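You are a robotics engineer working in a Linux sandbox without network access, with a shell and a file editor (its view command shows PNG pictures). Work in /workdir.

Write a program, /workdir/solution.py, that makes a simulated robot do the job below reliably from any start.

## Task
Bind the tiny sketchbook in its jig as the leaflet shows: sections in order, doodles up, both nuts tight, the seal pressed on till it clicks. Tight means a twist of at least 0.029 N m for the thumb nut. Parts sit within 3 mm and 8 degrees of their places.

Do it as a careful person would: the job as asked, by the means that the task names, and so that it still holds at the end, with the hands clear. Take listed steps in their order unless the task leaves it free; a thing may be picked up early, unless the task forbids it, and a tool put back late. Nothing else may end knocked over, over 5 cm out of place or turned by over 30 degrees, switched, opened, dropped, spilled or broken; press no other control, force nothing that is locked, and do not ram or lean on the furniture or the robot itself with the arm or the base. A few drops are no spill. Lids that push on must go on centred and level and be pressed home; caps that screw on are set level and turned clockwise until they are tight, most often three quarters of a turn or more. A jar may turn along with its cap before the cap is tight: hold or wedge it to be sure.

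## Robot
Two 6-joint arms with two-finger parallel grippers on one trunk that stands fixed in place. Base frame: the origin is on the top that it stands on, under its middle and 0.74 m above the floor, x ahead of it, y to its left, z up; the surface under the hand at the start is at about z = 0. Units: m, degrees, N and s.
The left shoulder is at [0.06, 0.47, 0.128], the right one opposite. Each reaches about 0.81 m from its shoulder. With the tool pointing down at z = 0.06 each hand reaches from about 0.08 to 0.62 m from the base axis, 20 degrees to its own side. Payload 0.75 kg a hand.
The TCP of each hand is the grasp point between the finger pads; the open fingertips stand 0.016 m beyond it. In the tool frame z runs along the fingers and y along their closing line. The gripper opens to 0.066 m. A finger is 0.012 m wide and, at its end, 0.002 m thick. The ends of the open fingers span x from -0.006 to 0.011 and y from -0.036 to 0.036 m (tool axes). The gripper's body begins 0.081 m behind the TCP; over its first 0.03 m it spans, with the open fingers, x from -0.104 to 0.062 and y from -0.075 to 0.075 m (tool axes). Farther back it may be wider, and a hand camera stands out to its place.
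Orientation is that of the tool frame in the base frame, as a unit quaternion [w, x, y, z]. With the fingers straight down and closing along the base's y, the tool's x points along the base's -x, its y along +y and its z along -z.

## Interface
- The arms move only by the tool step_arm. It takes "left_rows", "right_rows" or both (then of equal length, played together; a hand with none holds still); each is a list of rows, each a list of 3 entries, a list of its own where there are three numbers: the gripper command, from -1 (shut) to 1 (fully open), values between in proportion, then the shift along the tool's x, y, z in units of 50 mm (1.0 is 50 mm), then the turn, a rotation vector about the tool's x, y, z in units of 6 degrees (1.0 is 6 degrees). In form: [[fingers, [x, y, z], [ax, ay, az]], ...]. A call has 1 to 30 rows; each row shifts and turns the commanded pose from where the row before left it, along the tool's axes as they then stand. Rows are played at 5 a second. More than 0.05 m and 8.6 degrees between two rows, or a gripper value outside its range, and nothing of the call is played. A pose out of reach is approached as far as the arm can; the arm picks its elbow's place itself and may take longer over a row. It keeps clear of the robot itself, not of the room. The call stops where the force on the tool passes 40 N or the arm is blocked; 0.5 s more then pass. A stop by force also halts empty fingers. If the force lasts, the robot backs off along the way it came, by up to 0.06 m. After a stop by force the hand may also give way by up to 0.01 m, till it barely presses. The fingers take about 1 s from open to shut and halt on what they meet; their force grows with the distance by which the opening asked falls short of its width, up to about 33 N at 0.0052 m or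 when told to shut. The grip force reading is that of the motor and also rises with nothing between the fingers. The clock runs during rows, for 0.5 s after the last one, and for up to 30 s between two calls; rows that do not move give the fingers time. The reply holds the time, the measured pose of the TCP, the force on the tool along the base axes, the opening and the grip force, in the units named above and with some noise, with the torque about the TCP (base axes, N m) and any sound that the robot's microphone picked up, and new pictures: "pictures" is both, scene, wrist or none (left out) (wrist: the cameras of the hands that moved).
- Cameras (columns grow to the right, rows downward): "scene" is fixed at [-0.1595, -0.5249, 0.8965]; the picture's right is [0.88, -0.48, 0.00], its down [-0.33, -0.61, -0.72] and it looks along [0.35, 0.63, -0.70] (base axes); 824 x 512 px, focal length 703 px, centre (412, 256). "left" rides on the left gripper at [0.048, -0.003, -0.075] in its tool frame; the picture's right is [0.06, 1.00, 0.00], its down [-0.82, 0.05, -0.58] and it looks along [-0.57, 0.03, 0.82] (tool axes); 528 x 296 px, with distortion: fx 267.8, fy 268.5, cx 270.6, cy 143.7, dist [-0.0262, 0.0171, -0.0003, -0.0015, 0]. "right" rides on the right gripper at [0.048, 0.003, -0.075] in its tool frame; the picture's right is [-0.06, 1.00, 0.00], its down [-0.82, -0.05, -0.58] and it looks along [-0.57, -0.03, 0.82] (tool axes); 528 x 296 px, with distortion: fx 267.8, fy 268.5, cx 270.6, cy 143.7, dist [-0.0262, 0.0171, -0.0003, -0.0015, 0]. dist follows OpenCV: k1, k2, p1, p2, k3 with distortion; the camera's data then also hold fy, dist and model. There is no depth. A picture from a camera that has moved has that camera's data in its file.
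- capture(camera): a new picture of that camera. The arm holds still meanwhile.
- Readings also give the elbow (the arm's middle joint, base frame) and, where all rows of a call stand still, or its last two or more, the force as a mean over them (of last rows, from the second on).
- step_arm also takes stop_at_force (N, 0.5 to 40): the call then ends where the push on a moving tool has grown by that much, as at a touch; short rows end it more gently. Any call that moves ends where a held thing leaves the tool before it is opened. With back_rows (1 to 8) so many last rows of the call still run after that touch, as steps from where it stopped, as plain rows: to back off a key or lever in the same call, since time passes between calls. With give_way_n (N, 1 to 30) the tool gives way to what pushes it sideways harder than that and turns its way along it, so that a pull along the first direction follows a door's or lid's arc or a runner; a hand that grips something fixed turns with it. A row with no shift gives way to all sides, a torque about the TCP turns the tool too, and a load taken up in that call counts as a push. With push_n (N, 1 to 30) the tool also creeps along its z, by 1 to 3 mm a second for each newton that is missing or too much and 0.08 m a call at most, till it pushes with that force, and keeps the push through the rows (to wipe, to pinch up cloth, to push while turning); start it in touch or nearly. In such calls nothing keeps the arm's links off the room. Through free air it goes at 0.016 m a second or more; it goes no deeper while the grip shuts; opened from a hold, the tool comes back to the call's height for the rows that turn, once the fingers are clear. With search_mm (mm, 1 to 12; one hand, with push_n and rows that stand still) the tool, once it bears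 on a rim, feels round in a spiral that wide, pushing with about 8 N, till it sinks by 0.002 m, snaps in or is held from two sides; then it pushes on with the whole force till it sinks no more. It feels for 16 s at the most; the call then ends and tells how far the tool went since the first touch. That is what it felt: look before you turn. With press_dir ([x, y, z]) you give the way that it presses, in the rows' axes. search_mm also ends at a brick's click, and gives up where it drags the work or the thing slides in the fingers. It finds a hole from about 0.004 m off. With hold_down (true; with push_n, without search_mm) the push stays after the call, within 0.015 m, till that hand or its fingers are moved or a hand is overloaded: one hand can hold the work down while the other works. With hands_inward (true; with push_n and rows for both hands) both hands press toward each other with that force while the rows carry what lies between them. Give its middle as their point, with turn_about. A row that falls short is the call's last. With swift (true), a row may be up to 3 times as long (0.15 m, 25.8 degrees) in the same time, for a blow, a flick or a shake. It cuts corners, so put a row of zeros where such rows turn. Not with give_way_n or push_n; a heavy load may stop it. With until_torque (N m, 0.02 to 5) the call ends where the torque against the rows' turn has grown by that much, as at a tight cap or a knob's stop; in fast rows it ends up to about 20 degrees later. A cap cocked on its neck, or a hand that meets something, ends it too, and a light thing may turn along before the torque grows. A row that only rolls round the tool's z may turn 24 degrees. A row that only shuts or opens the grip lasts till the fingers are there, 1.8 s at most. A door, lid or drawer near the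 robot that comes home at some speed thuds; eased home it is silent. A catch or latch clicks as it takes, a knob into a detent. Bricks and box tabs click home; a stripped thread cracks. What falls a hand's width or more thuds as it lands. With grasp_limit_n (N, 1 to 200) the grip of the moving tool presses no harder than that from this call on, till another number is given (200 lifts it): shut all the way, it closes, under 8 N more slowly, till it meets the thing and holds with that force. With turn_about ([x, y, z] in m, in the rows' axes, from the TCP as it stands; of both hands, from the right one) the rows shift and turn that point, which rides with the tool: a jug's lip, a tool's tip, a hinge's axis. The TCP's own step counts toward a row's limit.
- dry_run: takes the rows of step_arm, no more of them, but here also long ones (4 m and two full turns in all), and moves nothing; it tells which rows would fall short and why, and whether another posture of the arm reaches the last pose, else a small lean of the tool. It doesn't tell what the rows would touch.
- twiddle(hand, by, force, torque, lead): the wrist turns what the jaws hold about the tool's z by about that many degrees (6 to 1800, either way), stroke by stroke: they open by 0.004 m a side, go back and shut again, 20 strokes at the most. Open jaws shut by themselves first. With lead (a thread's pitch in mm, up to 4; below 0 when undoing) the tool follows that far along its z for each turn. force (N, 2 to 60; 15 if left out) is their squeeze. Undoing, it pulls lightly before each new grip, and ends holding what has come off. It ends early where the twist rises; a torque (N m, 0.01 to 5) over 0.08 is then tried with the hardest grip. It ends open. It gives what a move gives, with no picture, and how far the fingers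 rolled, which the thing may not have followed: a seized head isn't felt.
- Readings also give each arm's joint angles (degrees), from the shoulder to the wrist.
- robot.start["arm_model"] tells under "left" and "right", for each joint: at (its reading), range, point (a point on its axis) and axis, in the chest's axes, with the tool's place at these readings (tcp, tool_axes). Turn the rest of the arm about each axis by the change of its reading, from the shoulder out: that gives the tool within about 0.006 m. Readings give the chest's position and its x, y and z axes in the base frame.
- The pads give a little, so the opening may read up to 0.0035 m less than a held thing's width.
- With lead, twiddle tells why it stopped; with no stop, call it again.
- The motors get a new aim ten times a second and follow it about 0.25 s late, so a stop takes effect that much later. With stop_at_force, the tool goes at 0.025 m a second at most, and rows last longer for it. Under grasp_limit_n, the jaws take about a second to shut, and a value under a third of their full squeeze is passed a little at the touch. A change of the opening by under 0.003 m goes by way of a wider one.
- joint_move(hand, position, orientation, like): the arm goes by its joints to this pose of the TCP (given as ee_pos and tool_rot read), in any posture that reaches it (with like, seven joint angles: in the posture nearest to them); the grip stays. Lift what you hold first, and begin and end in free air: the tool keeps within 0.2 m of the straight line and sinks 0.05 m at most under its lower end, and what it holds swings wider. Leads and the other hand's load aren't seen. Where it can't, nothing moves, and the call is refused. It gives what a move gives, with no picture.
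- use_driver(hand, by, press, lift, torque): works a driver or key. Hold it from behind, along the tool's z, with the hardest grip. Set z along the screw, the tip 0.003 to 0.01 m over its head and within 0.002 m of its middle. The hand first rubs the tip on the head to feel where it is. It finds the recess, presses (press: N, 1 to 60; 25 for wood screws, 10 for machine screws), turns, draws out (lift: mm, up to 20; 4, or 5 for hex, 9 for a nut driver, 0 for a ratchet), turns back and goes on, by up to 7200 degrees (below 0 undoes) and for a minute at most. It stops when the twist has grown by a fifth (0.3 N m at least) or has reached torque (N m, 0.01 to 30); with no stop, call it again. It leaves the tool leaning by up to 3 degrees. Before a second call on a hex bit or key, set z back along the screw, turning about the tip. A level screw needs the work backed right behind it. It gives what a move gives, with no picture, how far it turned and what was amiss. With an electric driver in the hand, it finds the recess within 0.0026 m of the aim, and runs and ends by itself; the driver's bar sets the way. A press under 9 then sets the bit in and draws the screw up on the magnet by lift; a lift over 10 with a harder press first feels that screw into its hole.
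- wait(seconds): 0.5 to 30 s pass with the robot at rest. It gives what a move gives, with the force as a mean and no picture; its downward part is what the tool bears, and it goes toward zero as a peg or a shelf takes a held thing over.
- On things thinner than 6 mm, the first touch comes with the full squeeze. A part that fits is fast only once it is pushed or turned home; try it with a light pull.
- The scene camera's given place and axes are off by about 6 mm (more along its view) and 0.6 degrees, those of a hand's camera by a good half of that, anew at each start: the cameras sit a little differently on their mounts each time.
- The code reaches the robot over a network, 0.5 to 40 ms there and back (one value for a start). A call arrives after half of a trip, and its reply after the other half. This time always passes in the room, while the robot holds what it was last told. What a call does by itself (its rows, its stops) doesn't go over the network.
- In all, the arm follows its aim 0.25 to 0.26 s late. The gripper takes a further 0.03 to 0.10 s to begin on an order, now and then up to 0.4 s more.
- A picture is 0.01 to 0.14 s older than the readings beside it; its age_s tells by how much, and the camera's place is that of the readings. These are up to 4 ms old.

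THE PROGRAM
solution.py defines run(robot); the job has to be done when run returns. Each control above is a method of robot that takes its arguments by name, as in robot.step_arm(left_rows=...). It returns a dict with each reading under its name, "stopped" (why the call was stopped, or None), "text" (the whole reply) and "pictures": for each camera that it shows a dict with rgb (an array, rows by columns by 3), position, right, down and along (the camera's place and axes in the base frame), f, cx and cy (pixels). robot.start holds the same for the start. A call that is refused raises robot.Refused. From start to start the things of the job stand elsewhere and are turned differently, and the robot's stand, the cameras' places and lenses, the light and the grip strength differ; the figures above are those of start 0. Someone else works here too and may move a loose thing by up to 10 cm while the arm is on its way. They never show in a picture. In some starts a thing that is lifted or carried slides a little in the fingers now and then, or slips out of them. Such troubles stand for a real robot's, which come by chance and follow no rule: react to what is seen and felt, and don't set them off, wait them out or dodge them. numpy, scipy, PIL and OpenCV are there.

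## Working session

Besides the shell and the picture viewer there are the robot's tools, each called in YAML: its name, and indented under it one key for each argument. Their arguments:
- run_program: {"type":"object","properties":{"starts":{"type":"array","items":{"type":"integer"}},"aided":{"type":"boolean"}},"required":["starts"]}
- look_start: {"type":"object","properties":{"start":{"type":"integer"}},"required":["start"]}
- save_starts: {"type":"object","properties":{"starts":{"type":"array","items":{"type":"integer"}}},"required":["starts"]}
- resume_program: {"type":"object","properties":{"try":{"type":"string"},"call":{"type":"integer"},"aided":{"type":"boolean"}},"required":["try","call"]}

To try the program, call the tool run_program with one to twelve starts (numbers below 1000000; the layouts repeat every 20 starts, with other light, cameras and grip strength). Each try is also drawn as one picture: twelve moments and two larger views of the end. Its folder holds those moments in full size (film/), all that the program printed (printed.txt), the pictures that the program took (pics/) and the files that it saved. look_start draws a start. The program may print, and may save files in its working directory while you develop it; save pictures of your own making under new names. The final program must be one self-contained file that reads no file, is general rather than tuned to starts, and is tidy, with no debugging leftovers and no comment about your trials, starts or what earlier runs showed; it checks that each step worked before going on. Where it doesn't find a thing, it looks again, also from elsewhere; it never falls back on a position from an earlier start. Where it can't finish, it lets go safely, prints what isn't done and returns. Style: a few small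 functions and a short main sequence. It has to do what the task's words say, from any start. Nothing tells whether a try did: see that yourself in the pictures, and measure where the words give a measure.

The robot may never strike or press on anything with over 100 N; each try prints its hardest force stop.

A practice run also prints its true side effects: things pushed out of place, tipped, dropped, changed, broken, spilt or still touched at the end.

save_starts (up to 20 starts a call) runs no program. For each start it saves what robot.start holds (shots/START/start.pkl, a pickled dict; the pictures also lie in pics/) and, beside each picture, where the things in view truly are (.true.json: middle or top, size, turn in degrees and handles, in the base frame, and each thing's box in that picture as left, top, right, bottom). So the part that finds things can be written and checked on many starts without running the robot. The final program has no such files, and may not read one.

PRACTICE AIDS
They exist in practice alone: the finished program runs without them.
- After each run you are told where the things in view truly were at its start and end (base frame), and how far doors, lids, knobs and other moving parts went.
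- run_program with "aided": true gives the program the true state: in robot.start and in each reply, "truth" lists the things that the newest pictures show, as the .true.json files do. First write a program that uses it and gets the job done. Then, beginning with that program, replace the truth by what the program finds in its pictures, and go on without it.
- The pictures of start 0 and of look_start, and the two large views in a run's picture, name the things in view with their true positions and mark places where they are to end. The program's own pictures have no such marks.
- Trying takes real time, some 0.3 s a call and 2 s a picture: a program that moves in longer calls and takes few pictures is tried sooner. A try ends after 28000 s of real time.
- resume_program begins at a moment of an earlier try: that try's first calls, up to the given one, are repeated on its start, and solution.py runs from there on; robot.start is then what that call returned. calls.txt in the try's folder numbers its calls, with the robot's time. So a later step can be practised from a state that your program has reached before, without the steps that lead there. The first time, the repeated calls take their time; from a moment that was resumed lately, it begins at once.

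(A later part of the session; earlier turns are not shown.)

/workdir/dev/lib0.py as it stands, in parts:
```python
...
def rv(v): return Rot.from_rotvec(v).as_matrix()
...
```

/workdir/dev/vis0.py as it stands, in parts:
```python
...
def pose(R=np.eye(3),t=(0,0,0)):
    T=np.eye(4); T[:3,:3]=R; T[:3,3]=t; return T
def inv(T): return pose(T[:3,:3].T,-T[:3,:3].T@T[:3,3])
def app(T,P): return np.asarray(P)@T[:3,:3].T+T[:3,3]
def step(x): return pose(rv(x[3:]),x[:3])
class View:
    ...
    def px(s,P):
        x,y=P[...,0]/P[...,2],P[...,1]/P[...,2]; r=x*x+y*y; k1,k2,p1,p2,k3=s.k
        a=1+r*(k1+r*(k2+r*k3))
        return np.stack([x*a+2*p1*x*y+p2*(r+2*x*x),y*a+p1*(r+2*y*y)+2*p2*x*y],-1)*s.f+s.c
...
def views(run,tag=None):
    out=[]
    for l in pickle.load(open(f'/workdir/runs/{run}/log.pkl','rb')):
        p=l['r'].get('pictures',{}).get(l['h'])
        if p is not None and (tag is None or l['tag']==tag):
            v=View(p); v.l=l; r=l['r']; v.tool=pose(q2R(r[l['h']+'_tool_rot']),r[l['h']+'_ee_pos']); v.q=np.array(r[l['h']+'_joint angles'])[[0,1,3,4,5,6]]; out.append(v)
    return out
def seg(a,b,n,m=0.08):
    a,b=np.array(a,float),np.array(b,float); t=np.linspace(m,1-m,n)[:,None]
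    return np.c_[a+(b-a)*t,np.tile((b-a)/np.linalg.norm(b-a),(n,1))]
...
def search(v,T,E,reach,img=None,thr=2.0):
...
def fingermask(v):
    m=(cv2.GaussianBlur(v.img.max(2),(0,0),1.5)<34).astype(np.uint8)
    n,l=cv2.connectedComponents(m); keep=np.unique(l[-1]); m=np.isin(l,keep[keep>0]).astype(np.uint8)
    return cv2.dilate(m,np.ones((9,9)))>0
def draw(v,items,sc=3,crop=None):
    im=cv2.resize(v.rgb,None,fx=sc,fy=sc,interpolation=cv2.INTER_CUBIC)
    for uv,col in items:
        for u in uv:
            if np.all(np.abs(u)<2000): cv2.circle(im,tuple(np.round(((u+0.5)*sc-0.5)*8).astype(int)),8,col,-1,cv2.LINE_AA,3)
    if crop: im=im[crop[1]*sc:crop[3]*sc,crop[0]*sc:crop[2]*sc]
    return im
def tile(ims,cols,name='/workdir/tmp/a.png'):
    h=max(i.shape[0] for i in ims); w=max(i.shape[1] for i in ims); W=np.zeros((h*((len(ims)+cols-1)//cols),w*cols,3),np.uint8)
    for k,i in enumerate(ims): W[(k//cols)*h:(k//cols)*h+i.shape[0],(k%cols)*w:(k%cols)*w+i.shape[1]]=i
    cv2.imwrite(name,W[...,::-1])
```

```bash
cd /workdir; ls; ls dev; wc -l dev/*.py; ls runs
```

```text
dev
pics
runs
shots
solution.py
start0
tmp
ba1.py
ba2.py
e1.py
e2.py
e3.py
e4.py
e5.py
fing.py
kin.py
kin_.py
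lib0.py
mont.py
vis0.py
   26 dev/ba1.py
   37 dev/ba2.py
   27 dev/e1.py
   22 dev/e2.py
   33 dev/e3.py
   38 dev/e4.py
   38 dev/e5.py
   42 dev/fing.py
   32 dev/kin.py
   21 dev/kin_.py
   37 dev/lib0.py
   21 dev/mont.py
   65 dev/vis0.py
  439 total
002_start1
003_start0
004_start0
005_start10
005_start11
005_start16
005_start2
005_start3
005_start8
006_start1
007_start1
```

```bash
cd /workdir/dev; cat lib0.py kin_.py vis0.py
```

```text
import numpy as np, pickle, cv2
from scipy.spatial.transform import Rotation as Rot
np.set_printoptions(precision=4, suppress=True, linewidth=160)
LOG=[]
def q2R(q): return Rot.from_quat([q[1],q[2],q[3],q[0]]).as_matrix()
def rv(v): return Rot.from_rotvec(v).as_matrix()
def lg(R): return Rot.from_matrix(R).as_rotvec()
DOWN=np.diag([-1.,1,-1])
def ori(yaw=0,pitch=0):
    return rv([0,0,np.radians(yaw)])@rv([0,-np.radians(pitch),0])@DOWN
class Arm:
    def __init__(s,robot,h):
        s.robot=robot; s.h=h; s.take(robot.start); s.cp=s.p.copy(); s.cR=s.R.copy(); s.g=1.
    def take(s,r):
        s.r=r; s.p=np.array(r[s.h+'_ee_pos']); s.R=q2R(r[s.h+'_tool_rot']); s.q=np.array(r[s.h+'_joint angles']); s.F=np.array(r[s.h+'_wrist_force'])
    def rows(s,p,R,v=0.03,w=8,n=None,hold=0):
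        d=np.array(p)-s.cp; a=lg(s.cR.T@R)
        n=n or max(1,int(np.ceil(max(np.linalg.norm(d)/v,np.degrees(np.linalg.norm(a))/w))))
        out=[]
        for i in range(n):
            Ri=s.cR@rv(a*i/n)
            out.append([s.g,(Ri.T@d/n/0.05).tolist(),(np.degrees(a)/n/6).tolist()])
        return out+[[s.g,[0,0,0],[0,0,0]]]*hold
    def go(s,p,R=None,v=0.03,w=8,n=None,hold=0,tag='',quiet=False,**kw):
        R=s.cR if R is None else R
        rows=s.rows(p,R,v,w,n,hold)
        while rows:
            part,rows=rows[:30],rows[30:]
            k=dict(kw)
            if rows: k.pop('pictures',None)
            r=s.robot.step_arm(**{s.h+'_rows':part},**k)
        s.cp=np.array(p,float); s.cR=R; s.take(r)
        LOG.append(dict(tag=tag,h=s.h,cp=s.cp,cR=s.cR,r=r))
        if not quiet: print(f"{tag:8s} t={r['time']:.1f} cmd",s.cp,'err mm',np.round((s.p-s.cp)*1e3,1),'deg',np.round(np.degrees(lg(s.R@s.cR.T)),1),'q',s.q,'F',s.F,'w',r[s.h+'_grip_width'],r[s.h+'_grip_force'],r['stopped'] or '')
        return r
def save(name='log.pkl'):
    pickle.dump(LOG,open(name,'wb'))
IDX=[0,1,3,4,5,6]
class Kin:
    def __init__(s,start,h):
        m=start['arm_model'][h]; c=np.array(start['chest position'])
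        s.q0=np.radians(m['at'])[IDX]; s.pt=np.array(m['point'])[IDX]+c; s.ax=np.array(m['axis'])[IDX]
        s.ax/=np.linalg.norm(s.ax,axis=1)[:,None]
        s.p0=np.array(m['tcp'])+c; s.R0=Rot.from_matrix(np.array(m['tool_axes']).T).as_matrix()
    def fk(s,q):
        R=np.eye(3); t=np.zeros(3); A=[];P=[]
        for i in range(6):
            A.append(R@s.ax[i]); P.append(R@s.pt[i]+t)
            Ri=rv(s.ax[i]*(q[i]-s.q0[i])); t=t+R@(s.pt[i]-Ri@s.pt[i]); R=R@Ri
        p=R@s.p0+t; A=np.array(A)
        return p,R@s.R0,np.vstack([np.cross(A,p-np.array(P)).T,A.T])
    def ik(s,p,R,q):
        q=np.array(q,float)
        for _ in range(20):
            pp,RR,J=s.fk(q); e=np.r_[p-pp,lg(R@RR.T)]
            q+=np.linalg.solve(J.T@J+1e-8*np.eye(6),J.T@e)
            if np.abs(e).max()<1e-7: break
        return q
import numpy as np, cv2, pickle
from lib0 import *
def pose(R=np.eye(3),t=(0,0,0)):
    T=np.eye(4); T[:3,:3]=R; T[:3,3]=t; return T
def inv(T): return pose(T[:3,:3].T,-T[:3,:3].T@T[:3,3])
def app(T,P): return np.asarray(P)@T[:3,:3].T+T[:3,3]
def step(x): return pose(rv(x[3:]),x[:3])
class View:
    def __init__(s,pic):
        s.rgb=pic['rgb']; s.img=s.rgb.astype(np.float32)
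        s.T=pose(Rot.from_matrix(np.array([pic['right'],pic['down'],pic['along']]).T).as_matrix(),pic['position'])
        s.f=np.array([pic['f'],pic.get('fy',pic['f'])]); s.c=np.array([pic['cx'],pic['cy']])-0.5; s.k=np.array(pic.get('dist',np.zeros(5)))
    def px(s,P):
        x,y=P[...,0]/P[...,2],P[...,1]/P[...,2]; r=x*x+y*y; k1,k2,p1,p2,k3=s.k
        a=1+r*(k1+r*(k2+r*k3))
        return np.stack([x*a+2*p1*x*y+p2*(r+2*x*x),y*a+p1*(r+2*y*y)+2*p2*x*y],-1)*s.f+s.c
    def ray(s,uv):
        K=np.array([[s.f[0],0,s.c[0]],[0,s.f[1],s.c[1]],[0,0,1]])
        n=cv2.undistortPoints(np.asarray(uv,float).reshape(-1,1,2),K,s.k).reshape(-1,2)
        return np.c_[n,np.ones(len(n))]
    def at(s,uv,img=None):
        img=s.img if img is None else img
        return cv2.remap(img,uv[...,0].astype(np.float32),uv[...,1].astype(np.float32),cv2.INTER_CUBIC,borderMode=cv2.BORDER_REPLICATE)
def views(run,tag=None):
    out=[]
    for l in pickle.load(open(f'/workdir/runs/{run}/log.pkl','rb')):
        p=l['r'].get('pictures',{}).get(l['h'])
        if p is not None and (tag is None or l['tag']==tag):
            v=View(p); v.l=l; r=l['r']; v.tool=pose(q2R(r[l['h']+'_tool_rot']),r[l['h']+'_ee_pos']); v.q=np.array(r[l['h']+'_joint angles'])[[0,1,3,4,5,6]]; out.append(v)
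    return out
def seg(a,b,n,m=0.08):
    a,b=np.array(a,float),np.array(b,float); t=np.linspace(m,1-m,n)[:,None]
    return np.c_[a+(b-a)*t,np.tile((b-a)/np.linalg.norm(b-a),(n,1))]
def rect(x0,x1,y0,y1,z,nx,ny):
    return np.vstack([seg((x0,y0,z),(x1,y0,z),nx),seg((x1,y0,z),(x1,y1,z),ny),seg((x1,y1,z),(x0,y1,z),nx),seg((x0,y1,z),(x0,y0,z),ny)])
def search(v,T,E,reach,img=None,thr=2.0):
    P=app(T,E[:,:3]); uv=v.px(P); d=v.px(P+1e-4*E[:,3:6]@T[:3,:3].T)-uv; d/=np.linalg.norm(d,axis=1)[:,None]; n=d[:,::-1]*[1,-1]
    s=np.arange(-reach-1,reach+1.01,0.5)
    g=uv[:,None]+s[None,:,None]*n[:,None]
    prof=sum(v.at(g+k*d[:,None],img) for k in(-1,0,1))/3
    if prof.ndim==2: prof=prof[...,None]
    G=np.linalg.norm(prof[:,2:]-prof[:,:-2],axis=2); s=s[1:-1]
    i=np.argmax((G*np.exp(-0.5*(s/reach)**2))[:,1:-1],axis=1)+1; r=np.arange(len(i))
    a,b,c=G[r,i-1],G[r,i],G[r,i+1]
    off=s[i]+0.5*np.clip(0.5*(a-c)/np.minimum(a-2*b+c,-1e-6),-1,1)
    h,w=v.rgb.shape[:2]
    ok=(b>thr)&(b>=a)&(b>=c)&(P[:,2]>0.02)&(uv[:,0]>2)&(uv[:,0]<w-3)&(uv[:,1]>2)&(uv[:,1]<h-3)
    if hasattr(v,'mask'):
        ui=np.clip(np.round(uv).astype(int),0,[w-1,h-1]); ok&=~v.mask[ui[:,1],ui[:,0]]
    return uv+off[:,None]*n,n,ok,b
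def fingermask(v):
    m=(cv2.GaussianBlur(v.img.max(2),(0,0),1.5)<34).astype(np.uint8)
    n,l=cv2.connectedComponents(m); keep=np.unique(l[-1]); m=np.isin(l,keep[keep>0]).astype(np.uint8)
    return cv2.dilate(m,np.ones((9,9)))>0
def draw(v,items,sc=3,crop=None):
    im=cv2.resize(v.rgb,None,fx=sc,fy=sc,interpolation=cv2.INTER_CUBIC)
    for uv,col in items:
        for u in uv:
            if np.all(np.abs(u)<2000): cv2.circle(im,tuple(np.round(((u+0.5)*sc-0.5)*8).astype(int)),8,col,-1,cv2.LINE_AA,3)
    if crop: im=im[crop[1]*sc:crop[3]*sc,crop[0]*sc:crop[2]*sc]
    return im
def tile(ims,cols,name='/workdir/tmp/a.png'):
    h=max(i.shape[0] for i in ims); w=max(i.shape[1] for i in ims); W=np.zeros((h*((len(ims)+cols-1)//cols),w*cols,3),np.uint8)
    for k,i in enumerate(ims): W[(k//cols)*h:(k//cols)*h+i.shape[0],(k%cols)*w:(k%cols)*w+i.shape[1]]=i
    cv2.imwrite(name,W[...,::-1])
```

```bash
cd /workdir/dev; cat ba2.py fing.py e3.py mont.py; cat ../shots/0/pics/*scene*.true.json | head -c 5000; ls ../shots/0 ../shots/0/pics
```

```text
from vis0 import *
from scipy.optimize import least_squares
V=views('004_start0','jig')+views('003_start0','jig')
for v in V: v.mask=fingermask(v)
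def model(g):
    rw,ry0,ry1,pw,pd,ph,by0,by1,rz=g; zb=0.02
    return np.vstack([rect(-rw,rw,ry0,ry1,zb+rz,20,3),rect(-pw,pw,-pd,pd,zb+ph,14,14),rect(-.055,.055,by0,by1,zb,25,25)])
g=np.array([.0257,.040,.046,.0226,.020,.012,-.07,.07,0])
J=pose(t=(0.31,0.2,0))
Ts=[]
for v in V:
    x=np.r_[0,0,0.004,np.radians([0.5,0,-1.7])]
    if v.q[5]>100: x=np.r_[-.007,.005,.006,np.radians([0.5,1.9,-0.8])]
    T=inv(v.T@step(x))@J; E=model(g)
    for reach in (14,10,7,5,3,2):
        q,n,ok,b=search(v,T,E,reach)
        f=lambda x:np.r_[((v.px(app(T@step(x),E[ok,:3]))-q[ok])*n[ok]).sum(1),x*10]
        T=T@step(least_squares(f,np.zeros(6),loss='cauchy',f_scale=reach/4,x_scale=0.01).x)
    Ts.append(T)
for it in range(3):
    S=[search(v,T,model(g),2) for v,T in zip(V,Ts)]
    def f(x):
        E=model(x[:9]); o=[]
        for i,(v,T,(q,n,ok,b)) in enumerate(zip(V,Ts,S)):
            o.append(((v.px(app(T@step(x[9+6*i:15+6*i]),E[ok,:3]))-q[ok])*n[ok]).sum(1))
        return np.concatenate(o)
    r=least_squares(f,np.r_[g,np.zeros(6*len(V))],loss='cauchy',f_scale=0.3,x_scale=0.01,max_nfev=8)
    g=r.x[:9]; Ts=[T@step(r.x[9+6*i:15+6*i]) for i,T in enumerate(Ts)]
    print(g*1e3,np.median(abs(r.fun)))
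ims=[]
for v,T,(q,n,ok,b) in zip(V,Ts,S):
    D=inv(v.T)@J@inv(T); tool=J@inv(T)@inv(v.T)@v.tool
    e=((v.px(app(T,model(g)[ok,:3]))-q[ok])*n[ok]).sum(1)
    print(v.q,'cam',np.round(D[:3,3]*1e3,1),np.round(np.degrees(lg(D[:3,:3])),2),'tool(base)',np.round((tool-v.tool)[:3,3]*1e3,1),np.round(np.degrees(lg(tool[:3,:3]@v.tool[:3,:3].T)),2),ok.sum(),np.round(np.median(abs(e)),2))
    ims.append(draw(v,[(v.px(app(T,model(g)[:,:3])),(0,255,0))],2,(130,0,400,200)))
tile(ims[:12],3)
pickle.dump(Ts,open('/workdir/tmp/Ts.pkl','wb'))
from vis0 import *
from scipy.optimize import least_squares
V=views('004_start0','fing'); V=[V[i] for i in (0,1,2,3,6)]
def model(g,w,L=0.03):
    xa,xb,z,th,d2x,d2y,d3x,d3y,xa2,za2=g[:10]; out=[]
    for s in(-1,1):
        y=s*w/2
        out+=[seg((xa,y,z),(xb,y,z),8,0.15),seg((xb,y,z),(xb+d2x*L,y+s*d2y*L,z-L),14),seg((xa2,y+s*th,za2),(xa2+d3x*L,y+s*(th+d3y*L),za2-L),14)]
    return np.vstack(out)
g=np.array([.0133,.0036,.013,.002,-0.1,0,0.1,0.5,.0133,.013])
T0=inv(inv(V[0].tool)@V[0].T)@pose(t=(0,0.001,0))
W=[v.l['r']['left_grip_width'] for v in V]
# hand-picked points to start from
pts={0:[((0,480),1,-1),((810,395),1,1),((0,35),2,-1),((810,62),2,1)],3:[((237,678),1,-1),((624,678),1,1),((0,135),2,-1),((810,142),2,1)]}
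def f0(x):
    gg=g.copy(); gg[4:8]=x; o=[]
    for k,l in pts.items():
        for uv,e,s in l:
            E=model(gg,W[k]); E=E[:36] if s<0 else E[36:]; E=E[8:22] if e==1 else E[22:]
            a,b=V[k].px(app(T0,E[[0,-1],:3])); d=(b-a)/np.linalg.norm(b-a); p=np.array(uv)/3+[130,70]-a; o.append(d[0]*p[1]-d[1]*p[0])
    return o
g[4:8]=least_squares(f0,g[4:8]).x; print(g)
T=T0
for reach in(6,4,3,2,2):
    S=[search(v,T,model(g,w),reach,np.log(v.img.mean(2)+25)*50) for v,w in zip(V,W)]
    def f(x):
        TT=T0@step(np.r_[0,x[10],0,x[11],0,x[12]])
        return np.r_[np.concatenate([((v.px(app(TT,model(x,w)[ok,:3]))-q[ok])*n[ok]).sum(1) for v,w,(q,n,ok,b) in zip(V,W,S)]),(x[3]-0.002)*1e3,(x[9]-x[2])*1e3,(x[8]-x[0])*300]
    r=least_squares(f,np.r_[g,0,0,0],loss='cauchy',f_scale=reach/4,x_scale=0.01); g=r.x[:10]; x=r.x; T=T0@step(np.r_[0,x[10],0,x[11],0,x[12]])
    print(r.x,np.median(abs(r.fun)),np.percentile(abs(r.fun),90))
tile([draw(v,[(v.px(app(T,model(g,w)[:,:3])),(0,255,0))],2,(60,50,470,220)) for v,w in zip(V[:4],W)],2)
res=[]
for s in range(20):
    st=pickle.load(open(f'../shots/{s}/start.pkl','rb'))
    for h in('left','right'):
        v=View(st['pictures'][h]); M=inv(pose(q2R(st[h+'_tool_rot']),st[h+'_ee_pos']))@v.T
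        E=model(g,st[h+'_grip_width']); x=np.r_[-0.004,0,0.002,0,0,0]; im=np.log(v.img.mean(2)+25)*50
        for reach in(25,16,10,6,3,2):
            q,n,ok,b=search(v,inv(M)@step(x),E,reach,im)
            r=least_squares(lambda x:np.r_[((v.px(app(inv(M)@step(x),E[ok,:3]))-q[ok])*n[ok]).sum(1),x[3:]*(50 if reach<5 else 1000)],x,loss='cauchy',f_scale=reach/4,x_scale=0.01); x=r.x
        print(s,h,np.round(M[:3,3]*1e3,1),np.round(np.degrees(lg(M[:3,:3])),1),v.f,np.round(x[:3]*1e3,1),np.round(np.degrees(x[3:]),2),ok.sum(),np.round(np.percentile(abs(r.fun),80),2)); res.append(x)
res=np.array(res); print(res.mean(0),np.median(res,0),res.std(0))
def run(robot):
    L=Arm(robot,'left'); R=Arm(robot,'right')
    things={}
    def note(r):
        for t in r.get('truth',[]):
            if 'centre' in t: things[(t['name'],tuple(np.round(t['centre'],2)))]=t
    note(robot.start)
    R.go([0.33,-0.40,0.22],ori(15,0),quiet=True)
    for y in (0.50,0.33,0.16):
        note(L.go([0.22,y,0.2],ori(0,-15),pictures='wrist',tag='survey',hold=1,quiet=True))
    def visit(A,names,side):
        for t in list(things.values()):
            c=np.array(t['centre'])
            if t['name'] not in names or (c[1]>0.08)!=side: continue
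            yaw=t['yaw']
            if t['name']=='back cover':
                az=np.degrees(np.arctan2(c[1]-0.47,c[0]-0.06))
                yaw=(yaw-az+90)%180-90+az
                A.go(c+[0,0,0.13],ori(yaw,0),pictures='wrist',tag=t['name'],quiet=True); LOG[-1]['t']=t
            if t['name']=='binding jig': c=c+[0,0.015,0.035]
            if not side: yaw+=180
            A.go(c+[0,0,0.10],ori(yaw,0),quiet=True)
            A.go(c+[0,0,0.06 if t['name']=='back cover' else 0.05],pictures='wrist',tag=t['name'],hold=1,quiet=True); LOG[-1]['t']=t
            A.go(c+[0,0,0.10],quiet=True)
    visit(L,('back cover','page section','binding jig'),True)
    L.go([0.3,0.4,0.2],ori(0,0),quiet=True)
    for y in (-0.2,-0.05):
        note(R.go([0.24,y,0.2],ori(0,-15),pictures='wrist',tag='survey',hold=1,quiet=True))
    visit(R,('page section','front cover','spine strip','thumb nut','round seal'),False)
    for t in things.values():
        if 'leaflet' in t['name']: print(t)
    LOG[0]['things']=list(things.values()); LOG[0]['start']=robot.start
    save()
import sys
from PIL import Image, ImageDraw
# usage: mont.py out scale cols [rot] [crop=l,t,r,b] files...
out=sys.argv[1]; sc=float(sys.argv[2]); cols=int(sys.argv[3]); fs=sys.argv[4:]
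rot=False; crop=None
while fs[0]=='rot' or fs[0].startswith('crop='):
    if fs[0]=='rot': rot=True
    else: crop=tuple(map(int,fs[0][5:].split(',')))
    fs=fs[1:]
ims=[]
for f in fs:
    im=Image.open(f).convert('RGB')
    if crop: im=im.crop(crop)
    if rot: im=im.rotate(180)
    im=im.resize((int(im.width*sc),int(im.height*sc)),Image.BICUBIC)
    ImageDraw.Draw(im).text((3,3),f.split('/')[-1],fill=(255,0,0))
    ims.append(im)
w=max(i.width for i in ims); h=max(i.height for i in ims)
W=Image.new('RGB',(w*cols,h*((len(ims)+cols-1)//cols)))
for i,im in enumerate(ims): W.paste(im,((i%cols)*w,(i//cols)*h))
W.save(out)
{"time_s": 0.0, "things": [{"name": "back cover", "centre": [0.174, 0.239, 0.013], "size": [0.044, 0.05, 0.026], "yaw": -176.0, "tilt": 0, "foot_top_z": [0.0, 0.026], "box": [360, 277, 395, 310]}, {"name": "page section", "centre": [0.355, 0.429, 0.016], "size": [0.041, 0.045, 0.002], "yaw": -86.0, "tilt": 0, "foot_top_z": [0.015, 0.017], "box": [402, 189, 432, 207]}, {"name": "page section", "centre": [0.247, -0.146, 0.016], "size": [0.041, 0.045, 0.002], "yaw": -95.0, "tilt": 0, "foot_top_z": [0.015, 0.017], "box": [522, 431, 564, 465]}, {"name": "page section", "centre": [0.266, 0.501, 0.016], "size": [0.041, 0.045, 0.002], "yaw": -86.0, "tilt": 0, "foot_top_z": [0.015, 0.017], "box": [346, 182, 375, 201]}, {"name": "page section", "centre": [0.253, -0.068, 0.016], "size": [0.041, 0.045, 0.002], "yaw": -95.0, "tilt": 0, "foot_top_z": [0.015, 0.017], "box": [496, 390, 535, 421]}, {"name": "page section", "centre": [0.361, 0.351, 0.016], "size": [0.041, 0.045, 0.002], "yaw": -86.0, "tilt": 0, "foot_top_z": [0.015, 0.017], "box": [424, 210, 454, 230]}, {"name": "page section", "centre": [0.277, 0.345, 0.016], "size": [0.041, 0.045, 0.002], "yaw": -86.0, "tilt":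 0, "foot_top_z": [0.015, 0.017], "box": [386, 225, 417, 246]}, {"name": "page section", "centre": [0.259, 0.01, 0.016], "size": [0.041, 0.045, 0.002], "yaw": -95.0, "tilt": 0, "foot_top_z": [0.015, 0.017], "box": [472, 352, 509, 381]}, {"name": "front cover", "centre": [0.343, 0.003, 0.018], "size": [0.044, 0.05, 0.006], "yaw": -95.0, "tilt": 0, "foot_top_z": [0.015, 0.021], "box": [518, 335, 557, 364]}, {"name": "spine strip", "centre": [0.331, -0.152, 0.017], "size": [0.01, 0.046, 0.003], "yaw": -95.0, "tilt": 0, "foot_top_z": [0.015, 0.018], "box": [578, 419, 607, 435]}, {"name": "thumb nut", "centre": [0.413, -0.021, 0.017], "size": [0.012, 0.012, 0.009], "yaw": -95.0, "tilt": 0, "foot_top_z": [0.012, 0.021], "box": [578, 338, 586, 347]}, {"name": "thumb nut", "centre": [0.409, -0.08, 0.017], "size": [0.012, 0.012, 0.009], "yaw": -95.0, "tilt": 0, "foot_top_z": [0.012, 0.021], "box": [599, 366, 608, 375]}, {"name": "round seal", "centre": [0.404, -0.14, 0.016], "size": [0.012, 0.012, 0.008], "yaw": -95.0, "tilt": 0, "foot_top_z": [0.012, 0.02], "box": [622, 396, 631, 405]}, {"name": "yellow t-shirt", "centre": [0.311, -0.379, 0.037], "corners": [[0.204, -0.332, 0.012], [0.24, -0.419, 0.034], [0.389, -0.464, 0.002], [0.398, -0.31, 0.012]], "top_z": 0.114, "own_corners": [[0.23, -0.334, 0.002], [0.398, -0.31, 0.012], [0.376, -0.364, 0.001], [0.276, -0.38, 0.001]], "lies_open": 0.19, "neck": [0.398, -0.439, 0.006], "box": [637, 489, 713, 512]}, {"name": "binding parts board", "centre": [0.345, 0.428, 0.008], "size": [0.25, 0.24, 0.015], "yaw": -86.0, "tilt": 0, "foot_top_z": [0.0, 0.015], "box": [330, 152, 499, 265]}, {"name": "binding jig", "centre": [0.31, 0.2, 0.02], "size": [0.14, 0.11, 0.04], "yaw": -90.0, "tilt": 0, "foot_top_z": [0.0, 0.04], "box": [410, 242, 504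, 321]}]}../shots/0:
pics
start.pkl

../shots/0/pics:
000_left.json
000_left.png
000_left.true.json
000_right.json
000_right.png
000_right.true.json
000_scene.json
000_scene.png
000_scene.true.json
```

View /workdir/start0/pics/000_scene.png

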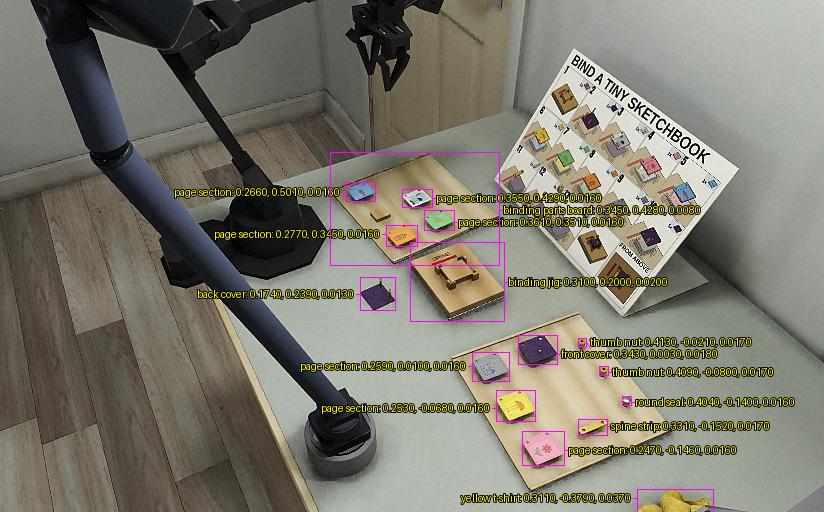

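```bash
cd /workdir/dev; cat > t1.py <<'E'
from vis0 import *
V=[v for v in views('005_start2') if v.l['tag']!='survey']
print([(v.l['tag'],v.l['t']['centre']) for v in V])
tile([cv2.resize(v.rgb[0:200,150:400],None,fx=1.6,fy=1.6,interpolation=cv2.INTER_CUBIC) for v in V],4)
V=views('005_start2','survey'); tile([v.rgb for v in V],3,'/workdir/tmp/b.png')
E
python t1.py
```

```text
[('back cover', [0.203, 0.403, 0.017]), ('back cover', [0.203, 0.403, 0.017]), ('page section', [0.348, 0.421, 0.016]), ('page section', [0.273, 0.507, 0.016]), ('page section', [0.34, 0.343, 0.016]), ('page section', [0.256, 0.352, 0.016]), ('binding jig', [0.31, 0.15, 0.02]), ('page section', [0.286, -0.164, 0.016]), ('page section', [0.283, -0.086, 0.016]), ('page section', [0.28, -0.008, 0.016]), ('front cover', [0.364, -0.005, 0.018]), ('spine strip', [0.37, -0.161, 0.017]), ('thumb nut', [0.436, -0.02, 0.017]), ('round seal', [0.441, -0.14, 0.016]), ('thumb nut', [0.439, -0.08, 0.017])]
```

View /workdir/tmp/a.png

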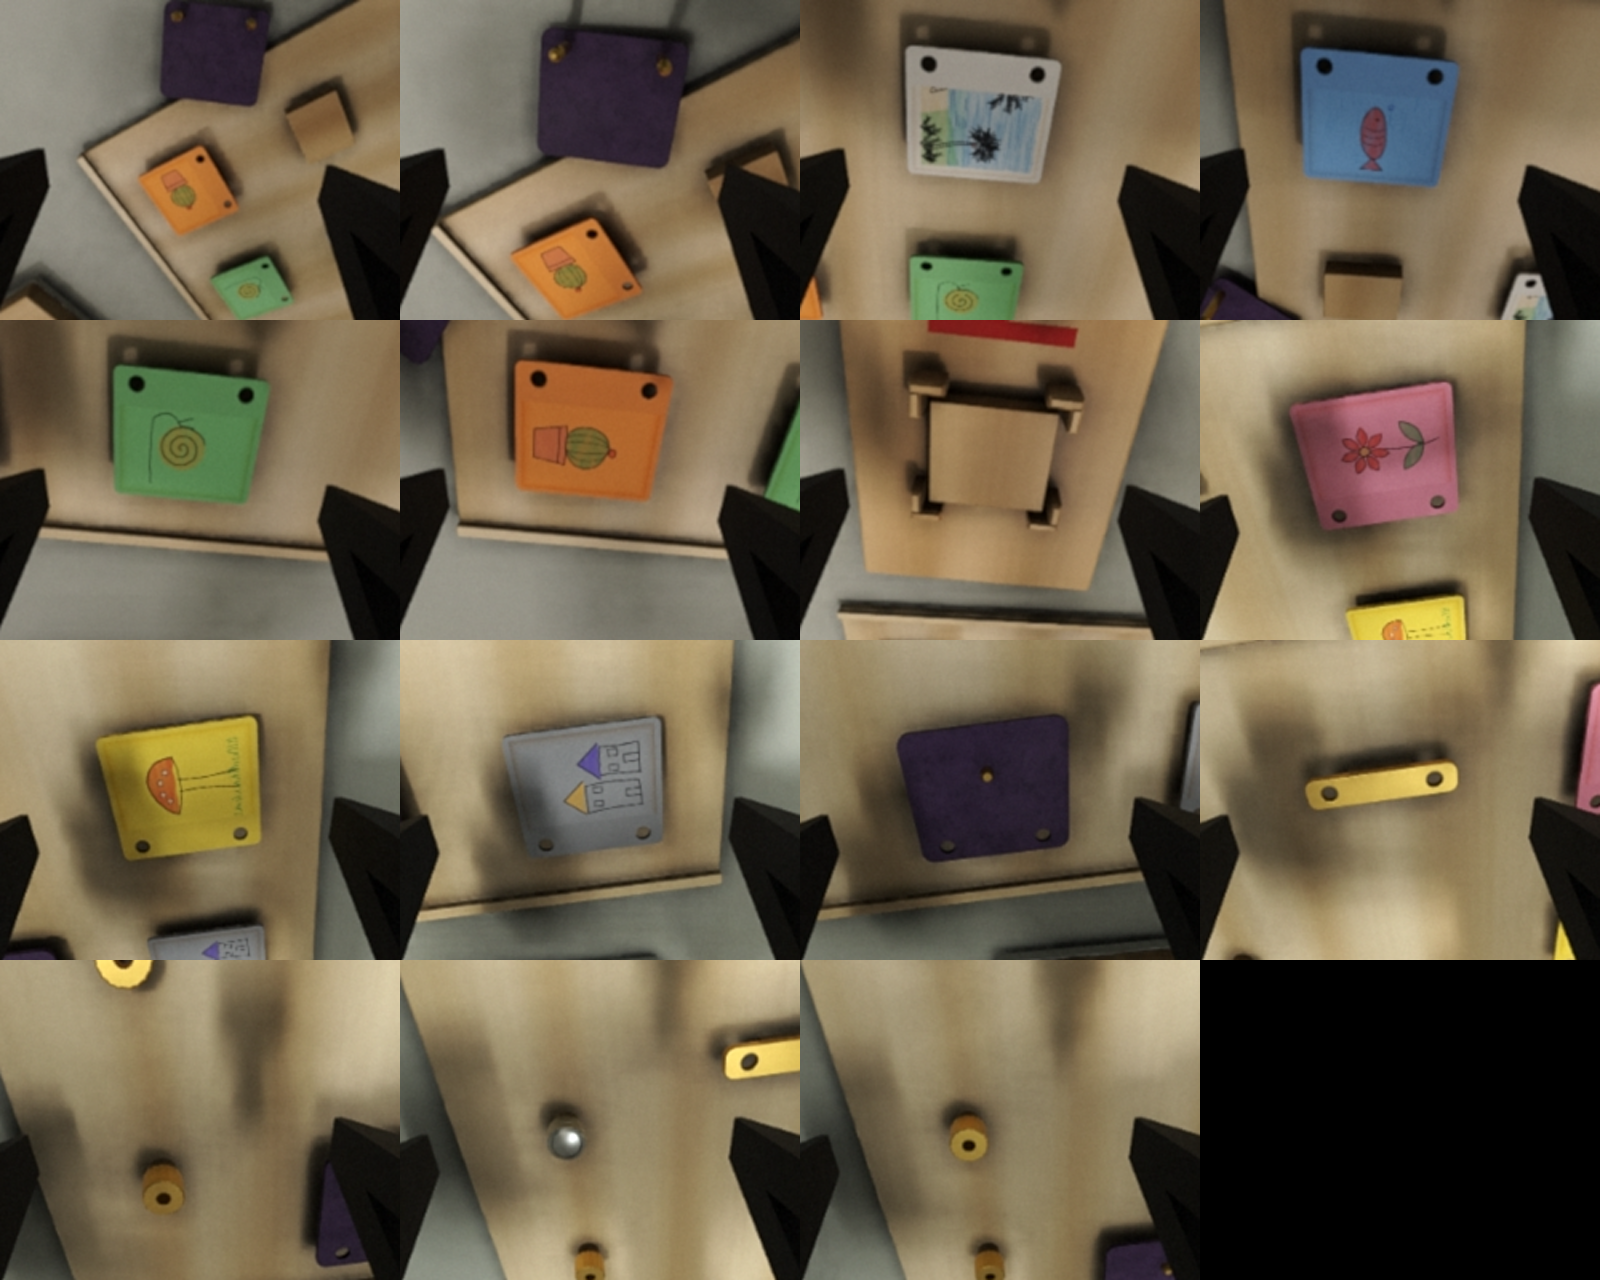

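View /workdir/tmp/b.png

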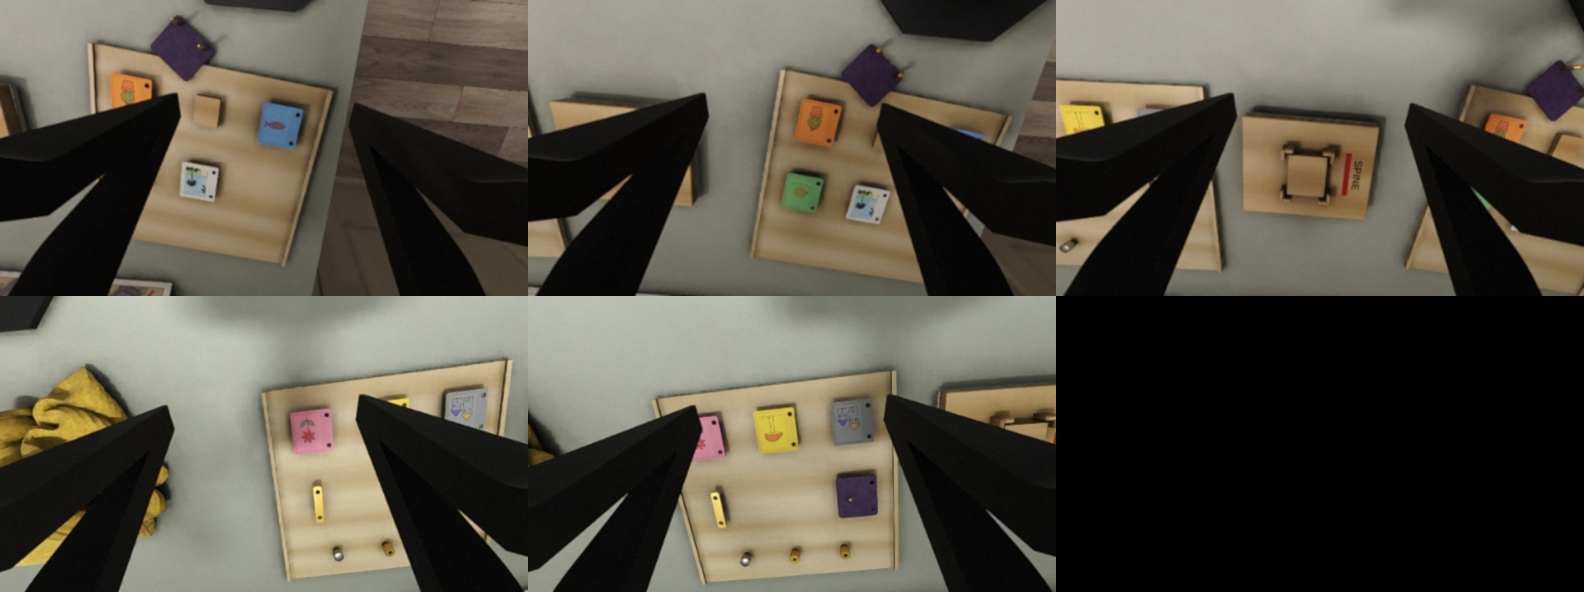

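```bash
cd /workdir/dev; cat > geo1.py <<'E'
from vis0 import *
from scipy.optimize import least_squares
def ring(cx,cy,z,r,n,a0=0,a1=360):
    a=np.radians(a0+(a1-a0)*(np.arange(n)+.5)/n); return np.c_[cx+r*np.cos(a),cy+r*np.sin(a),np.full(n,z),-np.sin(a),np.cos(a),0*a]
def plate(g,W):  # frame: x along spine, +y spine, z=0 top
    d,rc,hx,hy,hr=g[:5]; w=W/2; d=d/2; m=0.004
    E=[seg((-w+m,-d,0),(w-m,-d,0),16,0),seg((w,-d+m,0),(w,d-m,0),16,0),seg((w-m,d,0),(-w+m,d,0),16,0),seg((-w,d-m,0),(-w,-d+m,0),16,0)]
    E+=[ring(sx*(w-rc),sy*(d-rc),0,rc,2,a+20,a+70) for sx,sy,a in((1,1,0),(-1,1,90),(-1,-1,180),(1,-1,270))]
    E+=[ring(s*hx,hy,0,hr,14) for s in(-1,1)]
    return np.vstack(E)
def fit(v,T,E,reaches,w=None):
    for reach in reaches:
        q,n,ok,b=search(v,T,E,reach)
        k=3 if reach>4 else 6
        f=lambda x:np.r_[((v.px(app(T@step(x),E[ok,:3]))-q[ok])*n[ok]).sum(1),x[3:5]*(60 if reach>4 else 3),x[2]*(300 if reach>4 else 1)]
        r=least_squares(f,np.zeros(6),loss='cauchy',f_scale=reach/4,x_scale=0.01); T=T@step(r.x)
    return T,np.mean(abs(r.fun[:-3])<0.5)*ok.mean()
if __name__=='__main__':
    g=np.array([.041,.002,.016,.015,.0025]); out=[]; ims=[]
    for s in (2,3,8,10,11,16):
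        for v in views(f'005_start{s}','page section'):
            t=v.l['t']
            if t['tilt']>0: continue
            v.mask=fingermask(v)
            T0=inv(v.T)@pose(rv([0,0,np.radians(t['yaw']+90)]),np.r_[t['centre'][:2],0.017]); best=None
            for dx in(-.012,-.006,0,.006,.012):
                for dy in(-.012,-.006,0,.006,.012):
                    Tn=T0@pose(t=(dx,dy,0)); q,n,ok,b=search(v,Tn,plate(g,.045)[:64],8); sc=np.minimum(b,30)[ok].sum()
                    if best is None or sc>best[0]: best=(sc,Tn)
            T,sc=fit(v,best[1],plate(g,.045)[:64],(14,8,5,3,2)); T,sc=fit(v,T,plate(g,.045),(2,2))
            print(s,v.l['h'],round(sc,2),end=' | ')
            if sc>0.75: out.append((s,v,T))
    print()
    for it in range(2):
        G=[]
        for i,(s,v,T) in enumerate(out):
            q,n,ok,b=search(v,T,plate(g,.045),2)
            f=lambda x:((v.px(app(T@step(x[5:]),plate(x,.045)[ok,:3]))-q[ok])*n[ok]).sum(1)
            r=least_squares(f,np.r_[g,np.zeros(6)],loss='cauchy',f_scale=.3,x_scale=0.01); G.append(r.x[:5]); out[i]=(s,v,T@step(r.x[5:]))
        G=np.array(G); g=np.median(G,0); print(g*1e3,G.std(0)*1e3)
    for h in('left','right'): print(h,np.median([x for x,o in zip(G,out) if o[1].l['h']==h],0)*1e3)
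    pickle.dump([(s,v.l['h'],v.l['t'],T) for s,v,T in out],open('/workdir/tmp/pagesT.pkl','wb'))
E
python geo1.py
```

```text
2 left 0.75 | 2 left 0.69 | 2 left 0.68 | 2 left 0.67 | 2 right 0.74 | 2 right 0.73 | 2 right 0.7 | 3 left 0.69 | 3 left 0.33 | 3 left 0.68 | 3 left 0.69 | 3 right 0.69 | 3 right 0.7 | 3 right 0.61 | 8 left 0.71 | 8 left 0.68 | 8 left 0.68 | 8 right 0.72 | 8 right 0.69 | 8 right 0.63 | 10 left nan | 10 left 0.55 | 10 left nan | 10 left nan | 10 right 0.66 | 10 right 0.7 | 10 right 0.66 | 11 left 0.69 | 11 left 0.71 | 11 left 0.68 | 11 right 0.73 | 11 right 0.69 | 11 right 0.73 | 16 left 0.66 | 16 left 0.75 | 16 left 0.72 | 16 right 0.73 | 16 right 0.72 | 16 right 0.71 | 
nan nan
nan nan
left nan
right nan
numpy/_core/fromnumeric.py:3860: RuntimeWarning: Mean of empty slice.
  return _methods._mean(a, axis=axis, dtype=dtype,
numpy/_core/_methods.py:144: RuntimeWarning: invalid value encountered in scalar divide
  ret = ret.dtype.type(ret / rcount)
numpy/_core/_methods.py:222: RuntimeWarning: Degrees of freedom <= 0 for slice
  ret = _var(a, axis=axis, dtype=dtype, out=out, ddof=ddof,
numpy/_core/_methods.py:180: RuntimeWarning: invalid value encountered in divide
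  arrmean = um.true_divide(arrmean, div, out=arrmean,
numpy/_core/_methods.py:214: RuntimeWarning: invalid value encountered in scalar divide
  ret = ret.dtype.type(ret / rcount)
```

```bash
cd /workdir/dev; sed -i 's/if sc>0.75/if sc>0.6/; s/for it in range(2):/for it in range(4):/' geo1.py; cat >> geo1.py <<'E'
    tile([draw(v,[(v.px(app(T,plate(g,.045)[:,:3])),(255,0,0))],3,tuple(int(a) for a in np.r_[np.maximum(v.px(T[:3,3])-62,0),np.maximum(v.px(T[:3,3])-62,0)+124])) for s,v,T in out[::4]][:8],4)
E
python geo1.py 2>/dev/null | tail -11
```

```text
2 left 0.75 | 2 left 0.69 | 2 left 0.68 | 2 left 0.67 | 2 right 0.74 | 2 right 0.73 | 2 right 0.7 | 3 left 0.69 | 3 left 0.33 | 3 left 0.68 | 3 left 0.69 | 3 right 0.69 | 3 right 0.7 | 3 right 0.61 | 8 left 0.71 | 8 left 0.68 | 8 left 0.68 | 8 right 0.72 | 8 right 0.69 | 8 right 0.63 | 10 left nan | 10 left 0.55 | 10 left nan | 10 left nan | 10 right 0.66 | 10 right 0.7 | 10 right 0.66 | 11 left 0.69 | 11 left 0.71 | 11 left 0.68 | 11 right 0.73 | 11 right 0.69 | 11 right 0.73 | 16 left 0.66 | 16 left 0.75 | 16 left 0.72 | 16 right 0.73 | 16 right 0.72 | 16 right 0.71 | 
[41.1659  2.4722 15.9496 15.981   2.2007] [0.2107 0.1917 0.0977 0.3184 0.1317]
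[41.1868  2.514  15.941  15.9854  2.2485] [0.2267 0.235  0.0916 0.1018 0.0987]
[41.1911  2.5259 15.9494 15.973   2.2514] [0.2364 0.187  0.0853 0.1145 0.1007]
[41.21    2.5613 15.9536 15.9753  2.2506] [0.2557 0.2023 0.08   0.1099 0.1011]
left [41.1883  2.598  15.9053 15.9039  2.1906]
right [41.2247  2.3995 15.9787 16.0894  2.3666]
```

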